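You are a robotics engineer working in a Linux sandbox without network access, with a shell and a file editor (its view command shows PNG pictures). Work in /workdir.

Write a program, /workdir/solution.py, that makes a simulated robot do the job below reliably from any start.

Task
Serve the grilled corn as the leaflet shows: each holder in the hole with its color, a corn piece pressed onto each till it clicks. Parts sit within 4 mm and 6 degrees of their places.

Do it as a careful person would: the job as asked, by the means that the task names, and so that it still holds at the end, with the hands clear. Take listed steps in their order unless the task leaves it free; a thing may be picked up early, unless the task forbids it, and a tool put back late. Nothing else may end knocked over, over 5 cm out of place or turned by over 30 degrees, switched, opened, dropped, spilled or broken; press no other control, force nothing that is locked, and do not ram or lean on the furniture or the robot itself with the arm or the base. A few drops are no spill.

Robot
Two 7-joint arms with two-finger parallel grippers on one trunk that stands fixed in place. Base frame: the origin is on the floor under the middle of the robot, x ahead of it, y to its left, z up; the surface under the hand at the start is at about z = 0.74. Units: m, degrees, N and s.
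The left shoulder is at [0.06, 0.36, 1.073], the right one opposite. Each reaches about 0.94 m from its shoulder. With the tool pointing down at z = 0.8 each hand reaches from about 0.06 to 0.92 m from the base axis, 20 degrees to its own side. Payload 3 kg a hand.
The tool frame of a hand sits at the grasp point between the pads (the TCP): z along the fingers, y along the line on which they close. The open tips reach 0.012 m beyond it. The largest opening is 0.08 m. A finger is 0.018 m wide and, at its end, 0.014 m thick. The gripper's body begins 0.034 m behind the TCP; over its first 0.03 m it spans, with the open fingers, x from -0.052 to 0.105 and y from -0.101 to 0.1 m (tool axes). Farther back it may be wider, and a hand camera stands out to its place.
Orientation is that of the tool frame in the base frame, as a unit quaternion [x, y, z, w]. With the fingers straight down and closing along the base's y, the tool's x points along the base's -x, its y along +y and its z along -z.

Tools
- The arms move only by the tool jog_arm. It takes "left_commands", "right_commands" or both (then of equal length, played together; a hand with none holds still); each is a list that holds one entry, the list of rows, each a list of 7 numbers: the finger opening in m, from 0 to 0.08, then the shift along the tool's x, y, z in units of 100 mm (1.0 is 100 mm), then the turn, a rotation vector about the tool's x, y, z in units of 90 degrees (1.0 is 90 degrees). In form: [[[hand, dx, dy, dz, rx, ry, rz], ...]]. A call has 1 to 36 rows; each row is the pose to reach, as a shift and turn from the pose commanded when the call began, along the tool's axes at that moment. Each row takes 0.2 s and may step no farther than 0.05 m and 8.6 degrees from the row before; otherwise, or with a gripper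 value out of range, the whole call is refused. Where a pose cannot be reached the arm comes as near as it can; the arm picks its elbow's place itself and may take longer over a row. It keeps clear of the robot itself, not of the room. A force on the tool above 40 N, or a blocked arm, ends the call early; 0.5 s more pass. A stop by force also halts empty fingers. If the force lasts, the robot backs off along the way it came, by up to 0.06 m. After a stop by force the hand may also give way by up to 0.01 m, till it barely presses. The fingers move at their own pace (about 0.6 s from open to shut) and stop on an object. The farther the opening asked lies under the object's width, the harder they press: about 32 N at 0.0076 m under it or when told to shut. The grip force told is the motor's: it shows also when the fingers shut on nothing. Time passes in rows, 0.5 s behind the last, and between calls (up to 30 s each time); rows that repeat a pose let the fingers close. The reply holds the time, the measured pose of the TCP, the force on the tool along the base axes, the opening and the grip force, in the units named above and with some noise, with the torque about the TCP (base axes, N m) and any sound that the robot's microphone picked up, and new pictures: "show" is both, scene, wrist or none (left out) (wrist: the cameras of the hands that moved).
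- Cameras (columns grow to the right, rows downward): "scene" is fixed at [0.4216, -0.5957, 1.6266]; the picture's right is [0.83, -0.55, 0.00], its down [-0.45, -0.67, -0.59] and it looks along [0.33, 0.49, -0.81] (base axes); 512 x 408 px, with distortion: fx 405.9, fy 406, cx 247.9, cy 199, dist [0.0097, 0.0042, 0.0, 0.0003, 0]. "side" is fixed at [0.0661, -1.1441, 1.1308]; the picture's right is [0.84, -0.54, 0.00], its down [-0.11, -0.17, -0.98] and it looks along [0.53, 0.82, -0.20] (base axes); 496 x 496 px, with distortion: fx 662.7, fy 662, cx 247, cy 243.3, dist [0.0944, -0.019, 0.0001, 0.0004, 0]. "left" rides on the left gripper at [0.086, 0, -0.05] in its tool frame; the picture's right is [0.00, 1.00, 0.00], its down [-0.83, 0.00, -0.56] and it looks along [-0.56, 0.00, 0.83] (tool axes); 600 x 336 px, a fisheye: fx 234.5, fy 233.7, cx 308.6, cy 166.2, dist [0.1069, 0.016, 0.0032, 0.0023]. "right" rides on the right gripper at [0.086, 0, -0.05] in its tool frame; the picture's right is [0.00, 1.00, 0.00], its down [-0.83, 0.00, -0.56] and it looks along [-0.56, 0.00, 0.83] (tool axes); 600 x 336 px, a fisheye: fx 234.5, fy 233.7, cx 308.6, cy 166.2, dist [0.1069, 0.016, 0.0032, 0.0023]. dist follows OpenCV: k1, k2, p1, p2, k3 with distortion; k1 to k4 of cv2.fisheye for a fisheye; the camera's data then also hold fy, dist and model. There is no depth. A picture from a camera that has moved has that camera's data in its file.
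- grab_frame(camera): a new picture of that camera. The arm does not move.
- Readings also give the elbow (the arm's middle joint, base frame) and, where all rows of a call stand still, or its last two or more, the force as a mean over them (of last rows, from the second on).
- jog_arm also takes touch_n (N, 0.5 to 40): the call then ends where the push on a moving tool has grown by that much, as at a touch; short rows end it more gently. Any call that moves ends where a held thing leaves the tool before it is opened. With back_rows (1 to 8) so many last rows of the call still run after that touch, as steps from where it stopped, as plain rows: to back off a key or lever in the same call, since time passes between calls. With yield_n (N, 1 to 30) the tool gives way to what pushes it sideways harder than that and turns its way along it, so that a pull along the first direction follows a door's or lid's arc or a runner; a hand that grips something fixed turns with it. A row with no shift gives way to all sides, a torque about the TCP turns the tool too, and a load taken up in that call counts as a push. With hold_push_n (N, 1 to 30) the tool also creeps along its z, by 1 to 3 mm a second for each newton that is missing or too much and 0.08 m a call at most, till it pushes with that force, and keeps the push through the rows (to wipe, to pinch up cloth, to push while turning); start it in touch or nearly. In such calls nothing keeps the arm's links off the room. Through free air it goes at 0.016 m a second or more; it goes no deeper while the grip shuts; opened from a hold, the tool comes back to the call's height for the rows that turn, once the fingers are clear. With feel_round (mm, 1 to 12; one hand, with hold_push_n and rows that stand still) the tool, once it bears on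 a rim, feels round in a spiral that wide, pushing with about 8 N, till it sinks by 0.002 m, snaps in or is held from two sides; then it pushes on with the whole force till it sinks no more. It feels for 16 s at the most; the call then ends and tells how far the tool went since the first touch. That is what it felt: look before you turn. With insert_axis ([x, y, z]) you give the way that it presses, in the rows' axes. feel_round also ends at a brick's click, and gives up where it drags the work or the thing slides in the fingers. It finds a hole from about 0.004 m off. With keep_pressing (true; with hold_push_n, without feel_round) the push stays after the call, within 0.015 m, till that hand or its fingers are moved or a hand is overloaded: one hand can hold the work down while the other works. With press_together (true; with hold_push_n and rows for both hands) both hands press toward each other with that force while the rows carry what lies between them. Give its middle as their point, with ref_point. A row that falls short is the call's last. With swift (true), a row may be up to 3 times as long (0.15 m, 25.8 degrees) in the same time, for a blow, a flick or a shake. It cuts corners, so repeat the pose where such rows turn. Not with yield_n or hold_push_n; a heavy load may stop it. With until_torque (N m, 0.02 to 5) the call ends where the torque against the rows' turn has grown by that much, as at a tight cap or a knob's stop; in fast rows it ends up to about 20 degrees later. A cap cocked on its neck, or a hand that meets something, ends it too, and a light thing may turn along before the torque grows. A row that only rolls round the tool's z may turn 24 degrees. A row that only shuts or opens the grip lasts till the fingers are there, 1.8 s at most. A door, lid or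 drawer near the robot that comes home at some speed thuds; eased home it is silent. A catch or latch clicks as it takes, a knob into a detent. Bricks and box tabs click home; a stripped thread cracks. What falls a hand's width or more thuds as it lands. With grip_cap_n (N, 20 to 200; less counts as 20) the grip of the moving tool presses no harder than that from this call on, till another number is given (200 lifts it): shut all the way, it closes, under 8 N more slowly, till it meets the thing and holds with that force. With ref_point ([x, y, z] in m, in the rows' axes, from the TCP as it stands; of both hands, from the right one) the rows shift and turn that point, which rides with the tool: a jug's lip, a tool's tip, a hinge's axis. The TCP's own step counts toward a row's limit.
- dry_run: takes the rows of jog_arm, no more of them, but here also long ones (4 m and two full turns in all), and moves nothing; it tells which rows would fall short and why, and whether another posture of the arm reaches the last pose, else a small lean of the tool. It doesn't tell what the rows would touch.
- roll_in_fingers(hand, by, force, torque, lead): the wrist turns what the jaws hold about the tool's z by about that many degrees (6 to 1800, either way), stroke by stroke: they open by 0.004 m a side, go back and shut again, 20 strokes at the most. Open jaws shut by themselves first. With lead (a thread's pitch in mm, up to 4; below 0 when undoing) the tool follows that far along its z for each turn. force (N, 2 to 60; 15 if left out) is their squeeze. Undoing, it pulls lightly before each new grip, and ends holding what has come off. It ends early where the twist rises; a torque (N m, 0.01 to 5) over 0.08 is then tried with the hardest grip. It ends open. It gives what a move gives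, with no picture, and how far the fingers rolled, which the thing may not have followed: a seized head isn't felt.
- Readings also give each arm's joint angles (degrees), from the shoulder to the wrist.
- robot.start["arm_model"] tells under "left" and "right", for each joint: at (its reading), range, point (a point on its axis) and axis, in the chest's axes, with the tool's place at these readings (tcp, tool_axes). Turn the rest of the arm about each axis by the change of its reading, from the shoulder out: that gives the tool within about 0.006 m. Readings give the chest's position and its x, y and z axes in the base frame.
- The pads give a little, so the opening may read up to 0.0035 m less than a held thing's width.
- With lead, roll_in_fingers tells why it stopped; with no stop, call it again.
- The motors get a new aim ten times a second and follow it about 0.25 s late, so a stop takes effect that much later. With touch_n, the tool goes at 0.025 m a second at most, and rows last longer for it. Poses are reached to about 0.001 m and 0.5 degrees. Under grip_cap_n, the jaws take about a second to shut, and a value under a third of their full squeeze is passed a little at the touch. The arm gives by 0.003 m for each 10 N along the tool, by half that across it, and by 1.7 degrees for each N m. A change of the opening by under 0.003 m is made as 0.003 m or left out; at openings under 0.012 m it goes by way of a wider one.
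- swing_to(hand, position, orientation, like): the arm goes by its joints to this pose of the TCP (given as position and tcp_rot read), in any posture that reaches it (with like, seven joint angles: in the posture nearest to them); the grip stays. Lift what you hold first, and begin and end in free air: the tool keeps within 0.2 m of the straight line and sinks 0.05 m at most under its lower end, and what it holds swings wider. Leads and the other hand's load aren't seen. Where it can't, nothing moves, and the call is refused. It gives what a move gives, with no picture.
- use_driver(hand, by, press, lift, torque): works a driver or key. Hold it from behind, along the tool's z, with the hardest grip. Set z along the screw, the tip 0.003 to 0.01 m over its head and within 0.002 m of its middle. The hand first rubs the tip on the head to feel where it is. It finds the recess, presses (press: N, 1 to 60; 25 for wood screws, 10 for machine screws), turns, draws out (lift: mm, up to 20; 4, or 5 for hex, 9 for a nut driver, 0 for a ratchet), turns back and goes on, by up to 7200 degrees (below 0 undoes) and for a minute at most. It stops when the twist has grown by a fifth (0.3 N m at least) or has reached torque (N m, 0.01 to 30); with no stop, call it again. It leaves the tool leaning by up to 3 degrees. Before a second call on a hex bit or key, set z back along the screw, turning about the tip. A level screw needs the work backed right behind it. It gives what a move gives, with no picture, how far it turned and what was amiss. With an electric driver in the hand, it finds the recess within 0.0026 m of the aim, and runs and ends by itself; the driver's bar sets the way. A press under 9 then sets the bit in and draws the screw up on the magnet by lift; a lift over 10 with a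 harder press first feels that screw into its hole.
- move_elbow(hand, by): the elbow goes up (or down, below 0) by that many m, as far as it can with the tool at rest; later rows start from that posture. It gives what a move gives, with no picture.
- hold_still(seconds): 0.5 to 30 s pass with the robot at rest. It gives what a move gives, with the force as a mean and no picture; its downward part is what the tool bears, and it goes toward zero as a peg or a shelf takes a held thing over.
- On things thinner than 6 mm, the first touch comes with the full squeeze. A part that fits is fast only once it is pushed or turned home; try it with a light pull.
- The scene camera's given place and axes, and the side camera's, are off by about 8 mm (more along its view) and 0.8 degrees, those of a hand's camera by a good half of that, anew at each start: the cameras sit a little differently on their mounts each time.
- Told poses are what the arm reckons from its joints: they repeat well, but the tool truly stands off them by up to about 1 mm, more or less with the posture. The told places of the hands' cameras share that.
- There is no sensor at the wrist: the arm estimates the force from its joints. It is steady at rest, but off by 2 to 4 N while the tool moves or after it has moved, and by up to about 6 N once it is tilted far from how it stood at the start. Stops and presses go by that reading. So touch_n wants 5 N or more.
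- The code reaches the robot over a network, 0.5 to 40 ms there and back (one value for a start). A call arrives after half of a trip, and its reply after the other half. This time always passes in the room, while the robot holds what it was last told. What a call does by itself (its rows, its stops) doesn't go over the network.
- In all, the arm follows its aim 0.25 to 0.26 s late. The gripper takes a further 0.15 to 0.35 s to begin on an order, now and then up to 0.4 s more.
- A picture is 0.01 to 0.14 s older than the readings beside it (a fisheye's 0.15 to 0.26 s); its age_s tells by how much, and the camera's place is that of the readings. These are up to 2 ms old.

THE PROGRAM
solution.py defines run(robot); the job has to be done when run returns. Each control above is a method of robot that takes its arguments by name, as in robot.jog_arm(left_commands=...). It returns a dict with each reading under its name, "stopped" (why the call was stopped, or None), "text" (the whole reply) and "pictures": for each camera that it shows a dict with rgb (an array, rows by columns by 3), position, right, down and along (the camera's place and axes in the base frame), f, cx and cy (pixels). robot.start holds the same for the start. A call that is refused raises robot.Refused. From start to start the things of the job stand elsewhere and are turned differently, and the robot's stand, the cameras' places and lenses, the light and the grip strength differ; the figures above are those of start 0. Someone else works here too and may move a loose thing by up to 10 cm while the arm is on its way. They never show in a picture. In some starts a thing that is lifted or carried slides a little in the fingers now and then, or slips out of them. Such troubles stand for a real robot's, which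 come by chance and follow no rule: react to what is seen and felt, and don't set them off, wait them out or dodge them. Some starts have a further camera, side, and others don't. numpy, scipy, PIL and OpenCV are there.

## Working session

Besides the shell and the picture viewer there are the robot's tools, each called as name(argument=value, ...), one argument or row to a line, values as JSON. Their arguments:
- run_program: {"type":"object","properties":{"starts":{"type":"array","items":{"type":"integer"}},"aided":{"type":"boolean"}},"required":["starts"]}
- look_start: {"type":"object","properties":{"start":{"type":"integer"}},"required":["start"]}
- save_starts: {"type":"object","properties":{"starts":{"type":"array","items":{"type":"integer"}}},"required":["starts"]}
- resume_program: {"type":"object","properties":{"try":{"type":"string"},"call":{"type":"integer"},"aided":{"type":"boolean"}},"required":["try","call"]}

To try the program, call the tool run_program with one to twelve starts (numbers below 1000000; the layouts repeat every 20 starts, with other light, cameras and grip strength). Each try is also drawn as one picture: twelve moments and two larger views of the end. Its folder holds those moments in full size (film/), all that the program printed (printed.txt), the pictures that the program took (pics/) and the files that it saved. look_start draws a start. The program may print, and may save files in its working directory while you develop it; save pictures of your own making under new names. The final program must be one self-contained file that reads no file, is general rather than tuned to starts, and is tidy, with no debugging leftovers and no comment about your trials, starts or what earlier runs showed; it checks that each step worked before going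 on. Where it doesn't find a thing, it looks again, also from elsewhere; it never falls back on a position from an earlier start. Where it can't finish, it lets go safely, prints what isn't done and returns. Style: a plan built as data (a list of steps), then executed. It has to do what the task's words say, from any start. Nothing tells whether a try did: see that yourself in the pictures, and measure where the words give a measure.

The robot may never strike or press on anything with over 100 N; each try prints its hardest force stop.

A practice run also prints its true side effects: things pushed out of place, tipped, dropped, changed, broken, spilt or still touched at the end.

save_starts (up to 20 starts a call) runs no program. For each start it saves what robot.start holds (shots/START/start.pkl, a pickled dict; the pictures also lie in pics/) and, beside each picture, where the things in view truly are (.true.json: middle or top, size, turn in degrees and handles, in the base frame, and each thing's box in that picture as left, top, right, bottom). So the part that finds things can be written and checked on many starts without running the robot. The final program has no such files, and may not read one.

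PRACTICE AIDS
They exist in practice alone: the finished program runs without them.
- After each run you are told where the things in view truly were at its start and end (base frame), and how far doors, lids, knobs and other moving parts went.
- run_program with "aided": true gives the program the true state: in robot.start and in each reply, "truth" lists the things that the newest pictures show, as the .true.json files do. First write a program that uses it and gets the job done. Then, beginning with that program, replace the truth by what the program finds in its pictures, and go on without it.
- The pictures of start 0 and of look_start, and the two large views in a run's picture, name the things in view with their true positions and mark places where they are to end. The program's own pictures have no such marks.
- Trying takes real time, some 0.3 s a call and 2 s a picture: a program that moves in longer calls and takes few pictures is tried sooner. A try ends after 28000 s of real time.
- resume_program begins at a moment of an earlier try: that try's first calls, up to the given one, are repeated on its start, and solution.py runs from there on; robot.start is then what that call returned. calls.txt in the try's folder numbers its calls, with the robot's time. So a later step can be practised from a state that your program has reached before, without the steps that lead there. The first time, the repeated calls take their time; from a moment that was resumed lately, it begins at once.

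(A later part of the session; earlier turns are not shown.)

run_program(
  starts=[212,213],
  aided=true,
)

```text
start 212: the program ran to its end; ended at 257 s after 160 calls; force stops 0; side effects: none; picture: runs/031_start212/film.png
truly, at the start (base frame, m): corn stand middle [0.611, -0.024, 0.763], turned 161.0 degrees; red corn holder middle [0.621, 0.314, 0.801], turned -93.0 degrees; white corn holder middle [0.734, 0.187, 0.801], turned -93.0 degrees; blue corn holder middle [0.614, 0.194, 0.801], turned -93.0 degrees; green corn holder middle [0.741, 0.307, 0.801], turned -93.0 degrees; purple corn holder middle [0.678, 0.25, 0.801], turned -93.0 degrees; grilled corn piece middle [0.728, -0.319, 0.78], turned 89.0 degrees; grilled corn piece middle [0.725, -0.451, 0.78], turned 89.0 degrees; grilled corn piece middle [0.66, -0.383, 0.78], turned 89.0 degrees; grilled corn piece middle [0.596, -0.315, 0.78], turned 89.0 degrees; grilled corn piece middle [0.476, -0.399, 0.764], turned -173.0 degrees; black prep tray middle [0.678, 0.25, 0.752], turned -93.0 degrees; brown prep tray middle [0.66, -0.383, 0.745], turned -91.0 degrees; corn leaflet middle [0.91, -0.094, 0.873], turned -90.0 degrees
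truly, at the end (base frame, m): corn stand middle [0.611, -0.024, 0.763], turned 161.0 degrees; red corn holder middle [0.716, -0.087, 0.812], turned -122.0 degrees; white corn holder middle [0.676, -0.02, 0.812], turned -111.0 degrees; blue corn holder middle [0.603, -0.047, 0.812], turned -114.0 degrees; green corn holder middle [0.563, 0.02, 0.812], turned -123.0 degrees; purple corn holder middle [0.49, -0.008, 0.812], turned -123.0 degrees; grilled corn piece middle [0.728, -0.319, 0.78], turned 89.0 degrees; grilled corn piece middle [0.725, -0.451, 0.78], turned 89.0 degrees; grilled corn piece middle [0.66, -0.383, 0.78], turned 89.0 degrees; grilled corn piece middle [0.596, -0.315, 0.78], turned 89.0 degrees; grilled corn piece middle [0.476, -0.399, 0.764], turned -173.0 degrees
5 holders in

start 213: the program ran to its end; ended at 309 s after 189 calls; force stops 0; side effects: none; picture: runs/031_start213/film.png
truly, at the start (base frame, m): corn stand middle [0.668, -0.016, 0.763], turned -176.0 degrees; red corn holder middle [0.651, 0.343, 0.801], turned -85.0 degrees; white corn holder middle [0.781, 0.233, 0.801], turned -85.0 degrees; blue corn holder middle [0.661, 0.223, 0.801], turned -85.0 degrees; green corn holder middle [0.771, 0.352, 0.801], turned -85.0 degrees; purple corn holder middle [0.716, 0.288, 0.801], turned -85.0 degrees; grilled corn piece middle [0.793, -0.316, 0.78], turned 90.0 degrees; grilled corn piece middle [0.793, -0.448, 0.78], turned 90.0 degrees; grilled corn piece middle [0.727, -0.382, 0.78], turned 90.0 degrees; grilled corn piece middle [0.661, -0.316, 0.78], turned 90.0 degrees; grilled corn piece middle [0.534, -0.383, 0.764], turned -9.0 degrees; black prep tray middle [0.716, 0.288, 0.752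], turned -85.0 degrees; napkin middle [0.676, -0.684, 0.757], its own corners [[0.654, -0.685, 0.74], [0.609, -0.757, 0.741], [0.703, -0.686, 0.741], [0.711, -0.56, 0.743]], 23% lying open
truly, at the end (base frame, m): corn stand middle [0.668, -0.016, 0.763], turned -176.0 degrees; red corn holder middle [0.789, -0.033, 0.812], turned -112.0 degrees; white corn holder middle [0.726, 0.013, 0.812], turned -103.0 degrees; blue corn holder middle [0.669, -0.04, 0.812], turned -91.0 degrees; green corn holder middle [0.606, 0.006, 0.812], turned -118.0 degrees; purple corn holder middle [0.549, -0.048, 0.812], turned -89.0 degrees; grilled corn piece middle [0.793, -0.316, 0.78], turned 90.0 degrees; grilled corn piece middle [0.793, -0.448, 0.78], turned 90.0 degrees; grilled corn piece middle [0.727, -0.382, 0.78], turned 90.0 degrees; grilled corn piece middle [0.661, -0.316, 0.78], turned 90.0 degrees; grilled corn piece middle [0.534, -0.383, 0.764], turned -9.0 degrees
fetch: the white part is not between the fingers
5 holders in
```

```bash
cd /workdir; for s in 212 213; do echo == $s; grep -E "white|PRINT|feel|insert|rim" runs/031_start$s/trace.txt | sed 's/@\[[^]]*\]//' | cut -c1-150 | head -36; done
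```

```text
== 212
   32 #21 cal left misfit 0.19 [ 3.  -0.9  2.6] [610.5 -24.1 787.2] 160.4 ('red', 'white', 'blue', 'green', 'purple') 1.38
   66 #40 cal right misfit 0.51 [ 6.3 -2.   1.6] [610.3 -25.3 787.2] 160.6 ('red', 'white', 'blue', 'green', 'purple') 1.51
            white sc 0.85 err [-0.3 -0.5  0. ] tilt 0/0 
  116 #62   insert [0.3 0.3 0.6] [0.9, -1.4, -0.4] ()
  120 #65 TRANSFER left white lean 0 pick yaw -14 pitch 0 -> white [675.2 -21.7 812.2] 
  124 #68   sight white sc 0.83 err [-0.7 -0.   0. ] tilt 0/0 shift [-0.4  0.4  0. ]
  130 #72   there white sc 0.63 err [-0.2 -0.1  0. ] tilt 0/0 [ 0.5 -0.   0. ]
  133 #75   held white sc 0.90 err [-0.7  0.1  0.6] tilt 0/0 dfoot [ 0.   0.1 -0.7] dlean -0.1 NOM err [-0.7  0.  -0.1] tilt 0/0 yaw -14
  138 #79   held white sc 0.81 err [-1.3  0.2  0.5] tilt 0/0 dfoot [-0.1  0.1 -0.8] dlean -0.0 NOM err [-1.4  0.2 -0.3] tilt 0/0 yaw -32
  138 #79   mark white sc 1.00 err [-0.3 -0.3  0.2] shift [0.3 1.4 0. ]
  150 #86   insert [ 0.4 -0.1  0.3] [0.1, 0.9, -0.4] ()
  153 #89   seated white sc 0.81 err [-0.4 -0.5  0.2] tilt 0/0 shift [0.4 1.2 0. ] 0.49
  182 #109   insert [ 0.4 -0.   0.1] [0.4, -0.9, 0.7] ()
  214 #130   insert [ 0.2 -0.   0.8] [-1.0, -0.7, 0.2] ()
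  248 #155   insert [ 0.2 -0.5  0.5] [0.9, -1.4, 0.4] ()
  257 #160 PRINT 5 holders in
== 213
   33 #21 cal left misfit 0.15 [-7.   0.5  6.2] [667.1 -15.8 787.5] 183.7 ('red', 'white', 'blue', 'green', 'purple') 1.37
   68 #42 cal right misfit 0.19 [-2.6  3.9 -2.2] [667.4 -16.  787.3] 183.9 ('red', 'white', 'blue', 'green', 'purple') 1.28
            white sc 0.72 err [-2.1  0.4  0. ] tilt 0/0 
  118 #65   insert [ 0.5 -0.1  0.1] [1.3, -1.1, -0.9] ()
  121 #68 TRANSFER left white lean 0 pick yaw -10 pitch 0 -> white [725.6  13.  812.3] 
  126 #71   sight white sc 0.79 err [-1.1 -0.5  0. ] tilt 0/0 shift [ 1. -1.  0.]
  131 #74   there white sc 0.18 err [ 1.  -0.6  0. ] tilt 0/0 [ 2.1 -0.   0. ]
  132 #75 PRINT fetch: the white part is not between the fingers
  142 #81   seated white sc 0.28 err [ -57.1 -220.    11.3] tilt 0/0 shift [-1.5 -0.1  0. ] 0.04
            white sc 0.79 err [-1.3  0.3  0. ] tilt 0/0 
  168 #97 TRANSFER left white lean 0 pick yaw -10 pitch 0 -> white [725.4  13.1 812.3] 
  178 #100   sight white sc 0.72 err [-1.2 -0.7  0. ] tilt 0/0 shift [ 0.2 -0.9  0. ]
  183 #103   there white sc 0.45 err [ 1.  -0.6  0. ] tilt 0/0 [2.1 0.  0. ]
  186 #106   held white sc 0.54 err [-1.1  0.2  0.5] tilt 0/0 dfoot [-0.2 -0.8 -0.5] dlean 0.1 NOM err [-1.1  1.  -0. ] tilt 0/0 yaw -10
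  192 #110   held white sc 0.85 err [-0.9 -0.1  0.6] tilt 0/0 dfoot [-0.  -0.7 -1. ] dlean -0.1 NOM err [-0.7  0.6 -0.4] tilt 0/0 yaw -28
  192 #110   mark white sc 1.00 err [-0.6 -0.4  0.3] shift [ 0.2 -0.4  0. ]
  202 #115   insert [0.5 0.2 0.8] [-0.5, -1.8, 0.3] ()
  205 #118   seated white sc 0.80 err [-0.7 -0.4  0.3] tilt 0/0 shift [-0.  -0.6  0. ] 0.52
  234 #138   insert [ 0.5  0.2 -1.1] [3.7, -2.1, 1.3] ()
  267 #160   insert [-0.3  0.2  0.4] [0.4, -2.3, 1.4] ()
  301 #184   insert [ 0.1 -0.   0. ] [0.5, -0.7, -0.5] ()
  309 #189 PRINT 5 holders in
```

```bash
cd /workdir; ls; ls dev | head -100; wc -l solution.py dev/solution_030.py src/*.py; ls runs | tail -40
```

```text
__pycache__
dev
pics
runs
shots
solution.py
src
src_v1
start0
view
aided1.py
base.py
build.sh
cal.pkl
cam.py
chk.py
crop.py
dropdata.py
drophook.py
e.py
ev.py
final.py
holderdrop.py
knockhook.py
lay.py
logs.py
m1.py
m2.py
m3.py
m4.py
mont.py
rv.py
slidehook.py
sol.py
solution_025.py
solution_030.py
st.py
sub.py
summ.py
summ.sh
t1.py
t10.py
t11.py
t12.py
t13.py
t14.py
t15.py
t16.py
t17.py
t18.py
t19.py
t2.py
t20.py
t21.py
t22.py
t23.py
t23b.py
t24.py
t25.py
t26.py
t27.py
t28.py
t29.py
t3.py
t30.py
t31.py
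t32.py
t33.py
t34.py
t35.py
t36.py
t37.py
t38.py
t4.py
t5.py
t6.py
t7.py
t8.py
t9.py
trace.py
x1.py
  1670 solution.py
  1571 dev/solution_030.py
   189 src/a_head.py
   484 src/b_vision.py
   241 src/c_arm.py
   123 src/d_plan.py
   554 src/e_job.py
  4832 total
024_start6
025_start100
025_start101
025_start102
025_start103
025_start104
025_start105
025_start106
025_start107
025_start108
025_start109
025_start110
025_start111
026_start104
027_start104
027_start107
028_start103
028_start104
028_start107
028_start111
029_start1
029_start12
029_start17
029_start3
029_start6
029_start8
030_start212
030_start213
030_start214
030_start215
030_start216
030_start217
030_start218
030_start219
030_start220
030_start221
030_start222
030_start224
031_start212
031_start213
```

```bash
cd /workdir; cp dev/solution_030.py solution.py; sed -n 1,520p solution.py
```

```text
"""Serve grilled corn: each holder in the hole of its colour, then a corn piece clicked onto each.

The hand cameras find everything. They are first calibrated on the coloured rings of the stand.
Lengths are in m and angles in degrees, in the robot's base frame unless a name says otherwise.
"""
import copy
import itertools
import math
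from collections import Counter
from dataclasses import dataclass, replace
from functools import cached_property

import cv2
import numpy as np
from scipy.optimize import least_squares, linear_sum_assignment
from scipy.spatial.transform import Rotation

UP = np.array([0.0, 0.0, 1.0])
TABLE = 0.74
TRAY_FLOOR, TRAY_RIM, SOCKET_TOP = TABLE + 0.004, TABLE + 0.011, TABLE + 0.024
STAND_LENGTH, STAND_WIDTH, STAND_TOP = 0.31, 0.12, TABLE + 0.047
HOLES = np.array([[-0.12, 0.025, 0], [-0.06, -0.025, 0], [0, 0.025, 0], [0.06, -0.025, 0], [0.12, 0.025, 0]])
HOLE_DEPTH = 0.032
HEAD_TOP = 0.074    # where a corn piece sits on a holder, over the holder's bottom end
COLOURS = ("red", "white", "blue", "green", "purple")
WORK_AREA = ((0.33, 0.92), (-0.72, 0.72))


class Trouble(Exception):
    """Something did not go as expected; the step may be tried again."""


class Slip(Trouble):
    """The held part is no longer between the fingers."""


# ---------------------------------------------------------------- geometry

def unit(v):
    return v / (np.linalg.norm(v, axis=-1, keepdims=True) + 1e-12)


def dot(a, b):
    return np.sum(a * b, axis=-1, keepdims=True)


def turn(axis, degrees):
    """The rotation matrix about a unit axis."""
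    x, y, z = map(float, axis)
    c, s = math.cos(math.radians(degrees)), math.sin(math.radians(degrees))
    k = 1 - c
    return np.array([[k * x * x + c, k * x * y - s * z, k * x * z + s * y],
                     [k * x * y + s * z, k * y * y + c, k * y * z - s * x],
                     [k * x * z - s * y, k * y * z + s * x, k * z * z + c]])


def level(heading):
    """Horizontal unit vector(s) of a heading."""
    a = np.radians(heading)
    return np.stack([np.cos(a), np.sin(a), np.zeros_like(a)], -1)


def heading_of(v):
    return np.degrees(np.arctan2(v[1], v[0]))


def angle_between(a, b):
    return np.degrees(np.arccos(np.clip(np.dot(a, b), -1, 1)))


def at_height(point, z):
    return np.array([point[0], point[1], z])


def apart(a, b):
    """Horizontal distance."""
    return float(np.hypot(a[0] - b[0], a[1] - b[1]))


def tool_axes(yaw, pitch=0.0):
    """Fingers down; at yaw 0 the camera is on the robot's side; a positive pitch raises the camera."""
    return turn(UP, yaw) @ turn((0, 1, 0), 180 + pitch)


@dataclass(frozen=True)
class Shape:
    """A turned body. Heights count along its axis from the bottom end."""
    rims: tuple       # (height, radius, +1 / -1 for a face that looks up / down, 0 for a flat ring)
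    sides: tuple      # (height, radius) where the flanks are looked for
    solid: tuple      # (height, radius) of balls that fill the body
    probe: tuple      # (height, radius) of a place that is sure to show the body's colour
    length: float
    widths: tuple     # what the fingers may read when they hold it


RING = Shape(rims=((0, 0.019, 0), (0, -0.0075, 0)), sides=(), solid=(), probe=(0, 0.013), length=0, widths=())
HOLDER = Shape(rims=((0.0015, 0.0066, -1), (0.062, 0.012, -1), (0.073, 0.012, 1)),
               sides=tuple((h, 0.0068) for h in np.linspace(0.004, 0.05, 10)) + ((0.065, 0.012), (0.069, 0.012)),
               solid=((0.007, 0.008), (0.022, 0.008), (0.037, 0.008), (0.052, 0.008), (0.066, 0.013),
                      (0.082, 0.004), (0.092, 0.004), (0.102, 0.004), (0.111, 0.003)),
               probe=(0.066, 0.006), length=0.114, widths=(0.0044, 0.0136))
HOLDER_IN_RING = replace(HOLDER, rims=((HOLE_DEPTH, 0.019, 0), *HOLDER.rims[1:]), sides=HOLDER.sides[-2:])
CORN = Shape(rims=((0, 0.023, -1), (0.072, 0.023, 1)),
             sides=tuple((h, 0.0235) for h in np.linspace(0.005, 0.067, 8)),
             solid=((0.016, 0.026), (0.036, 0.026), (0.052, 0.027)),
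             probe=(0.036, 0.016), length=0.072, widths=(0.045, 0.049, 0.071))


@dataclass(eq=False)
class Part:
    shape: Shape
    colour: str
    foot: np.ndarray      # middle of the bottom end
    axis: np.ndarray      # from the bottom end to the top
    score: float = 0.0    # how well it matched the pictures, 1 at best
    end_known: bool = False    # for lying corn: whether it was seen which end has the bore

    def at(self, height):
        return self.foot + height * self.axis

    @property
    def middle(self):
        return self.at(self.shape.length / 2)

    @property
    def lying(self):
        return abs(self.axis[2]) < 0.7

    @property
    def leaning(self):
        """Lying, or standing askew."""
        return abs(self.axis[2]) < 0.985

    def flipped(self):
        return replace(self, foot=self.at(self.shape.length), axis=-self.axis)

    def balls(self):
        return np.array([[*self.at(h), r] for h, r in self.shape.solid])


@dataclass
class Stand:
    centre: np.ndarray    # middle of the top face
    yaw: float
    colours: tuple = ()

    def place(self, points):
        return self.centre + points @ turn(UP, self.yaw).T

    def covers(self, points):
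        local = np.abs((points - self.centre) @ turn(UP, self.yaw))
        return (local[..., 0] < STAND_LENGTH / 2) & (local[..., 1] < STAND_WIDTH / 2)

    def hole(self, colour):
        return self.place(HOLES[self.colours.index(colour)])

    def ring(self, colour):
        return Part(RING, colour, self.hole(colour), UP)

    def seat(self, shape, hole, colour):
        """A holder in the hole of one colour, or a corn piece on that holder."""
        return Part(shape, colour, self.hole(hole) + UP * (HEAD_TOP * (shape is CORN) - HOLE_DEPTH), UP)

    def balls(self):
        x, y = np.meshgrid(np.linspace(-1, 1, 17) * (STAND_LENGTH / 2 - 0.007), np.linspace(-1, 1, 7) * (STAND_WIDTH / 2 - 0.007))
        return np.insert(self.place(np.stack([x.ravel(), y.ravel(), np.full(x.size, -0.011)], -1)), 3, 0.012, axis=1)


def hand_boxes(opening):
    """The hand as boxes (low corner, high corner) in the tool frame; the first four are the fingers."""
    w = opening / 2
    return np.array([[[-0.009, w, -0.012], [0.009, w + 0.014, 0.012]],
                     [[-0.009, -w - 0.014, -0.012], [0.009, -w, 0.012]],
                     [[-0.011, w, -0.034], [0.011, w + 0.027, -0.012]],
                     [[-0.011, -w - 0.027, -0.034], [0.011, -w, -0.012]],
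                     [[-0.022, -0.102, -0.06], [0.022, 0.102, -0.034]],
                     [[-0.03, -0.104, -0.11], [0.03, 0.104, -0.06]],
                     [[-0.054, -0.025, -0.085], [-0.02, 0.025, -0.044]],
                     [[0.074, -0.015, -0.085], [0.112, 0.015, -0.048]],
                     [[0.03, -0.015, -0.1], [0.08, 0.015, -0.068]],
                     [[-0.046, -0.095, -0.15], [0.046, 0.095, -0.11]],
                     [[-0.06, -0.06, -0.29], [0.06, 0.06, -0.15]]])


def box_corners(boxes):
    pick = np.array(list(itertools.product((0, 1), repeat=3)))
    return boxes[:, pick, np.arange(3)]


# ---------------------------------------------------------------- pictures

# Hue, its spread and the least saturation.
HUES = {"red": (358, 9, 0.43), "green": (128, 42, 0.25), "blue": (219, 17, 0.30), "purple": (282, 34, 0.18),
        "wood": (17, 8, 0.20), "yellow": (47, 10, 0.50), "lemon": (58, 12, 0.22)}


def ramp(x, low, high):
    return np.clip((x - low) / (high - low), 0, 1)


def with_round_holes_filled(found):
    contours, tree = cv2.findContours((found > 0.8).astype(np.uint8), cv2.RETR_CCOMP, cv2.CHAIN_APPROX_NONE)
    for i, contour in enumerate(contours):
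        if tree[0, i, 3] >= 0 and cv2.contourArea(contour) > 0.8 * cv2.contourArea(cv2.convexHull(contour)):
            cv2.fillPoly(found, [contour], 1.0)
    return found


class Camera:
    """What is learnt about a hand camera: its colour cast, and how it truly sits on its mount."""

    def __init__(self):
        self.gain = None
        self.mount = np.zeros(6)    # shift (m) and turn (rad) in the camera's own axes

    def balance(self, rgb):
        """Scales the colours so that the grey table looks grey."""
        rgb = rgb.astype(np.float32) / 255
        if self.gain is None:
            hsv = cv2.cvtColor(rgb, cv2.COLOR_RGB2HSV)
            self.gain = 0.65 / np.median(rgb[(hsv[..., 1] < 0.2) & (hsv[..., 2] > 0.3)], axis=0)
        return rgb * self.gain


class Picture:
    def __init__(self, shot, camera, tcp, axes, opening):
        self.shot, self.camera, self.tcp, self.axes, self.opening = shot, camera, tcp, axes, opening
        self.rgb = camera.balance(shot["rgb"])
        self.maps, self.stand = {}, None
        self.clear = self.unhidden()

    def pose(self):
        told = np.array([self.shot[k] for k in ("right", "down", "along")])
        mount = self.camera.mount
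        return self.shot["position"] + mount[:3] @ told, cv2.Rodrigues(mount[3:])[0] @ told

    def project(self, points):
        position, axes = self.pose()
        local = (points - position) @ axes.T
        radius = np.hypot(local[..., 0], local[..., 1]) + 1e-9
        angle = np.arctan2(radius, local[..., 2])
        bent = angle * np.polyval([*self.shot["dist"][3::-1], 1.0], angle * angle)
        scale = (bent / radius)[..., None] * [self.shot["f"], self.shot["fy"]]
        return local[..., :2] * scale + [self.shot["cx"], self.shot["cy"]]

    def unhidden(self):
        """1 where the picture shows the room, 0 outside the lens and on the hand's own fingers."""
        mask = np.zeros(self.rgb.shape[:2], np.uint8)
        cv2.circle(mask, (round(self.shot["cx"]), round(self.shot["cy"])), round(1.2 * self.shot["f"]), 1, -1)
        for corners in box_corners(hand_boxes(self.opening)[:4]):
            pixels = self.project(self.tcp + corners @ self.axes.T)
            cv2.fillConvexPoly(mask, cv2.convexHull(pixels.round().astype(np.int32)), 0)
        mask[-25:] = 0
        return cv2.erode(mask, np.ones((5, 5)), borderValue=0).astype(np.float32)

    def without(self, parts, stand=None):
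        """The picture with these parts, and with what lies behind the stand, left out of all matches."""
        rest = copy.copy(self)
        rest.clear, rest.stand = self.clear.copy(), stand
        for ball in (ball for part in parts for ball in part.balls()):
            points = ball[:3] + ball[3] * np.concatenate([level(np.arange(0, 360, 30)), [UP, -UP]])
            cv2.fillConvexPoly(rest.clear, cv2.convexHull(self.project(points).round().astype(np.int32)), 0)
        return rest

    def map(self, colour):
        """How much each pixel looks like the colour, from 0 to 1."""
        if colour not in self.maps:
            rgb = cv2.GaussianBlur(self.rgb, (0, 0), 0.6)
            hue, saturation, value = cv2.split(cv2.cvtColor(rgb, cv2.COLOR_RGB2HSV))
            not_lilac = ramp((rgb[..., ::2].min(-1) - rgb[..., 1]) / (value + 0.01), 0.06, 0.03)
            if colour == "white":
                found = ramp(saturation, 0.42, 0.30) * ramp(value, 0.28, 0.42) * (1 - self.map("wood")) * not_lilac
            elif colour == "table":
                found = ramp(saturation, 0.40, 0.28) * ramp(value, 0.26, 0.34) * ramp(value, 0.95, 0.85) * not_lilac
            elif colour == "corn":    # where it is over-exposed it looks lemon; its pale core counts too
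                glare = ramp(self.shot["rgb"][..., 0].astype(np.float32), 232, 246)
                found = with_round_holes_filled(np.maximum(self.map("yellow"), glare * self.map("lemon")))
            elif colour == "kernels":
                found = np.log(value + 0.05) - cv2.GaussianBlur(np.log(value + 0.05), (0, 0), 6)
            elif colour == "bright":    # white, and lighter than what lies around it
                found = self.map("white") * ramp(cv2.morphologyEx(value, cv2.MORPH_TOPHAT, np.ones((21, 21))) / (value + 0.01), 0.08, 0.18)
            elif colour == "dark":
                found = ramp(value, 0.36, 0.24) * ramp(saturation * value, 0.12, 0.07)
            else:
                centre, spread, least = HUES[colour]
                found = (ramp(np.abs((hue - centre + 180) % 360 - 180), spread + 6, spread)
                         * ramp(saturation, least, least + 0.15) * ramp(saturation * value, 0.04, 0.09))
            self.maps[colour] = found.astype(np.float32)
        return self.maps[colour]

    def read(self, image, pixels):
        """The image's values at an array of pixels, 0 outside of it."""
        count = pixels.size // 2
        rows = np.resize(pixels.astype(np.float32), (count // 256 + 1, 256, 2))
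        values = cv2.remap(image, rows, None, cv2.INTER_LINEAR).reshape(-1, *image.shape[2:])
        return values[:count].reshape(pixels.shape[:-1] + image.shape[2:])

    def shows(self, points, pixels):
        """Whether points, which fall on these pixels, are in view."""
        shown = self.read(self.clear, pixels)
        if self.stand is not None:
            eye = self.pose()[0]
            at_top = eye + (points - eye) * (STAND_TOP - eye[2]) / np.minimum(points[..., 2:] - eye[2], -0.001)
            shown = shown * ~(self.stand.covers(at_top) & (points[..., 2] < STAND_TOP - 0.005))
        return shown

    def seen(self, colour, points):
        """The colour's map at an array of points, and whether they are in view."""
        pixels = self.project(points)
        return self.read(self.map(colour), pixels), self.shows(points, pixels)


def table_grid(step, z, area=WORK_AREA):
    x, y = np.meshgrid(np.arange(*area[0], step), np.arange(*area[1], step))
    return np.stack([x, y, np.full_like(x, z)], -1)


def seen_in_all(pictures, colour, points):
    """The colour's map at the points, as a mean over the pictures that show them."""
    found, shown = np.array([picture.seen(colour, points) for picture in pictures]).swapaxes(0, 1)
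    return (found * shown).sum(0) / (shown.sum(0) + 0.05)


def seen_around(pictures, colour, centres, radius):
    return seen_in_all(pictures, colour, centres[:, None] + radius * level(np.arange(0, 360, 45))).mean(1)


# ---------------------------------------------------------------- matching outlines

def outline(shape, feet, axes, eye):
    """For many poses of a shape: points of its outline as seen from eye, the way out, and which count."""
    feet, axes = feet[:, None], axes[:, None]
    towards = eye - feet
    front = towards - dot(towards, axes) * axes
    reach = np.linalg.norm(front, axis=-1, keepdims=True) + 1e-9
    front = front / reach
    side = np.cross(axes, front)
    around = (np.arange(20)[:, None] + 0.5) * np.pi / 10
    radial = np.cos(around) * front + np.sin(around) * side
    points, ways, counts = [], [], []
    for height, radius, face in shape.rims:
        points.append(feet + height * axes + radius * radial)
        across, along = dot(eye - points[-1], radial), dot(eye - points[-1], axes)
        ways.append(np.sign(along) * unit(along * radial - across * axes))
        counts.append(across * along * face <= 0)
    if shape.sides:
        height, radius = np.array(shape.sides).T[..., None]
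        sine = np.minimum(radius / reach, 1)
        for sign in (-1, 1):
            ways.append(sine * front + sign * np.sqrt(1 - sine ** 2) * side)
            points.append(feet + height * axes + radius * ways[-1])
            counts.append(sine < 1)
    return np.concatenate(points, 1), np.concatenate(ways, 1), np.concatenate(counts, 1)[..., 0]


def match(pictures, part, feet, axes, margin, above=0.0):
    """For each pose of the part: how well its outline's points fit (1 each at best), and how many are in view.

    A margin of some pixels compares the colours inside and outside the outline; margin 0 rates
    the contrast right on it. What lies under the height `above` is hidden.
    """
    total, weight = 0.0, 0.0
    for picture in pictures:
        eye = picture.pose()[0]
        points, ways, counts = outline(part.shape, feet, axes, eye)
        pixels = picture.project(points)
        normals = unit(picture.project(points + 0.0005 * ways) - pixels)
        counts = counts * (points[..., 2] > above) * picture.shows(points, pixels)
        colour, offsets = picture.map(part.colour), max(margin, 1.0) * normals
        inside = picture.read(colour, pixels - max(margin, 2.0) * normals)
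        contrast = np.linalg.norm(picture.read(picture.rgb, pixels + offsets) - picture.read(picture.rgb, pixels - offsets), axis=-1)
        if margin:
            same = ramp(contrast, 0.3, 0.08) if part.colour == "white" else picture.read(colour, pixels + offsets)
            fit = inside * (2 - 0.7 * same) - 1
        else:
            fit = (0.2 + 0.8 * inside) * np.tanh(2.5 * contrast)
        total, weight = total + (fit * counts).sum(1), weight + counts.sum(1)
    return total, weight


def rating(pictures, part, feet, axes, margin, above=0.0):
    """The mean fit of the outline; poses that are hardly in view rate low."""
    total, weight = match(pictures, part, feet, axes, margin, above)
    return total / np.maximum(weight, 22)


def pixel_size(pictures, point):
    return min(np.linalg.norm(picture.pose()[0] - point) / picture.shot["f"] for picture in pictures)


def search(score, count, span, widest):
    """Coarse-to-fine search over `count` amounts from -1 to 1, where 1 is `span` pixels."""
    steps = 9 if count < 3 else 7
    grid = np.array(list(itertools.product(np.linspace(-1, 1, steps), repeat=count)))
    best, scale = np.zeros(count), 1.0
    while scale * span > 0.15:
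        margin = 0 if scale * span < 2.5 else min(max(scale * span / 3, 2.5), widest)
        amounts = best + scale * grid
        best, scale = amounts[score(amounts, margin).argmax()], scale * 0.4
    return best


def refine(pictures, part, shifts, turns=(), pivot=None, above=0.0, stiffness=0.0):
    """The pose near the part's that fits best. Shifts and turns (rotation vectors) span the search."""
    pivot = part.middle if pivot is None else pivot
    shifts, turns = np.reshape(shifts, (-1, 3)), np.reshape(turns, (-1, 3))
    pixel = pixel_size(pictures, part.middle)
    widest = max(0.7 * min(abs(rim[1]) for rim in part.shape.rims) / pixel, 1.5)

    def poses(amounts):
        rotations = Rotation.from_rotvec(amounts[:, len(shifts):] @ turns, degrees=True)
        return pivot + amounts[:, :len(shifts)] @ shifts + rotations.apply(part.foot - pivot), rotations.apply(part.axis)

    def score(amounts, margin):
        return match(pictures, part, *poses(amounts), margin, above)[0] - stiffness * np.sum(amounts ** 2, 1)

    best = search(score, len(shifts) + len(turns), np.linalg.norm(shifts, axis=1).max() / pixel, widest)
    feet, axes = poses(best[None])
    margin = min(widest, max(3.0, 0.0025 / pixel))
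    return replace(part, foot=feet[0], axis=axes[0], score=rating(pictures, part, feet, axes, margin, above)[0])


def on_table(reach):
    return reach * np.eye(3)[:2]


# ---------------------------------------------------------------- the stand

def locate_stand(pictures, yaws=range(0, 360, 5)):
    """The score and the pose at which a wooden top with five coloured rings fits best."""
    step, half = 0.006, 31
    grid = table_grid(step, STAND_TOP, ((0.2, 1.05), (-0.7, 0.7)))
    wood = seen_in_all(pictures, "wood", grid)
    paint = np.max([seen_in_all(pictures, colour, grid) for colour in COLOURS], axis=0)
    offsets = table_grid(1, 0, ((-half, half + 1),) * 2) * step
    best = (-np.inf, None)
    for yaw in yaws:
        local = offsets @ turn(UP, yaw)
        beyond = np.maximum(np.abs(local[..., 0]) - STAND_LENGTH / 2, np.abs(local[..., 1]) - STAND_WIDTH / 2)
        from_hole = np.linalg.norm(local[:, :, None] - HOLES, axis=-1).min(-1)
        rings, top, border = (from_hole > 0.007) & (from_hole < 0.019), (beyond < 0) & (from_hole > 0.023), abs(beyond - 0.014) < 0.01
        rings, top, border = (mask.astype(np.float32) / mask.sum() for mask in (rings, top, border))
        scores = (cv2.filter2D(wood, -1, top - rings - 0.5 * border, borderType=cv2.BORDER_CONSTANT)
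                  + cv2.filter2D(paint, -1, rings - top, borderType=cv2.BORDER_CONSTANT))
        if scores.max() > best[0]:
            best = (scores.max(), Stand(grid.reshape(-1, 3)[scores.argmax()], yaw))
    return best


def refine_stand(pictures, stand, done):
    """The score and the pose near the given one at which the stand, with what is on it, fits best."""
    parts = [stand.seat(CORN, hole, "corn") if hole in done[CORN]
             else replace(stand.seat(HOLDER, hole, hole), shape=HOLDER_IN_RING) if hole in done[HOLDER]
             else stand.ring(hole) for hole in COLOURS]

    def score(amounts, margin):
        rotations = Rotation.from_rotvec(amounts[:, 2:] * 6 * UP, degrees=True)
        centres, axes = stand.centre + amounts[:, :2] @ on_table(0.012), np.tile(UP, (len(amounts), 1))
        return sum(match(pictures, part, centres + rotations.apply(part.foot - stand.centre), axes, margin)[0] for part in parts)

    best = search(score, 3, 0.012 / pixel_size(pictures, stand.centre), 3.0)
    return score(best[None], 3.0)[0], replace(stand, centre=stand.centre + best[:2] @ on_table(0.012), yaw=stand.yaw + 6 * best[2])


def ring_colours(pictures, stand):
    """The colour of each hole's ring."""
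    shares = np.array([seen_around(pictures, colour, stand.place(HOLES), 0.013) for colour in COLOURS]).T
    return tuple(COLOURS[i] for i in linear_sum_assignment(-shares)[1])


def sight_rings(picture, stand, reach):
    """The rings that are plain to see near their expected places, as (hole's number, ring)."""
    rings = [refine([picture], stand.ring(colour), on_table(reach)) for colour in stand.colours]
    return [(i, ring) for i, ring in enumerate(rings) if ring.score > 0.7
            and picture.seen("wood", ring.foot + 0.02 * level(np.arange(0, 360, 30))[None])[1].min() > 0.9]


def calibrate(camera, pictures, stand):
    """Fits the camera's mount and the stand's pose to several views; also gives the misfit in pixels."""
    sightings = []

    def misfit(x):
        camera.mount = x[:6]
        holes = Stand(x[6:9], x[9]).place(HOLES)
        errors = [(picture.project(holes[numbers]) - pixels).ravel() for picture, numbers, pixels in sightings]
        return np.concatenate([*errors, x[:3] / 0.02, x[3:6] / 0.025, [(x[8] - STAND_TOP) / 0.001]])

    for reach in (0.016, 0.005):
        sightings.clear()
        for picture in pictures:
            rings = sight_rings(picture, stand, reach)
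            if rings:
                sightings.append((picture, [i for i, _ in rings], picture.project(np.array([r.foot for _, r in rings]))))
        if sum(len(numbers) for _, numbers, _ in sightings) < 12:
            return stand, np.inf
        fit = least_squares(misfit, [*camera.mount, *stand.centre, stand.yaw], loss="soft_l1", f_scale=0.5,
                            x_scale=[0.001] * 9 + [0.1])
        camera.mount, stand = fit.x[:6], replace(stand, centre=fit.x[6:9], yaw=fit.x[9])
    return stand, np.percentile(np.abs(fit.fun[:-7]), 85)


# ---------------------------------------------------------------- holders and corn

def resting(shape, spots, heading=None):
    """Feet and axes of a shape that stands, or lies along a heading, with its probe over spots of a floor."""
    if heading is None:
        return spots, np.broadcast_to(UP, spots.shape)
    axis, height = (level(heading), 0.0235) if shape is CORN else (unit(level(heading) + 0.08 * UP), 0.012)
    return spots + height * UP - shape.probe[0] * axis, np.broadcast_to(axis, spots.shape)


def on_black_tray(pictures, spots):
    return seen_around(pictures, "dark", spots, 0.02) > 0.4


def sunk(part):
    """How deep a holder stands in a socket or a hole."""
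    if part.shape is HOLDER and not part.lying:
        for bottom, top in ((TRAY_FLOOR, SOCKET_TOP), (STAND_TOP - HOLE_DEPTH, STAND_TOP)):
            if abs(part.foot[2] - bottom) < 0.003:
```

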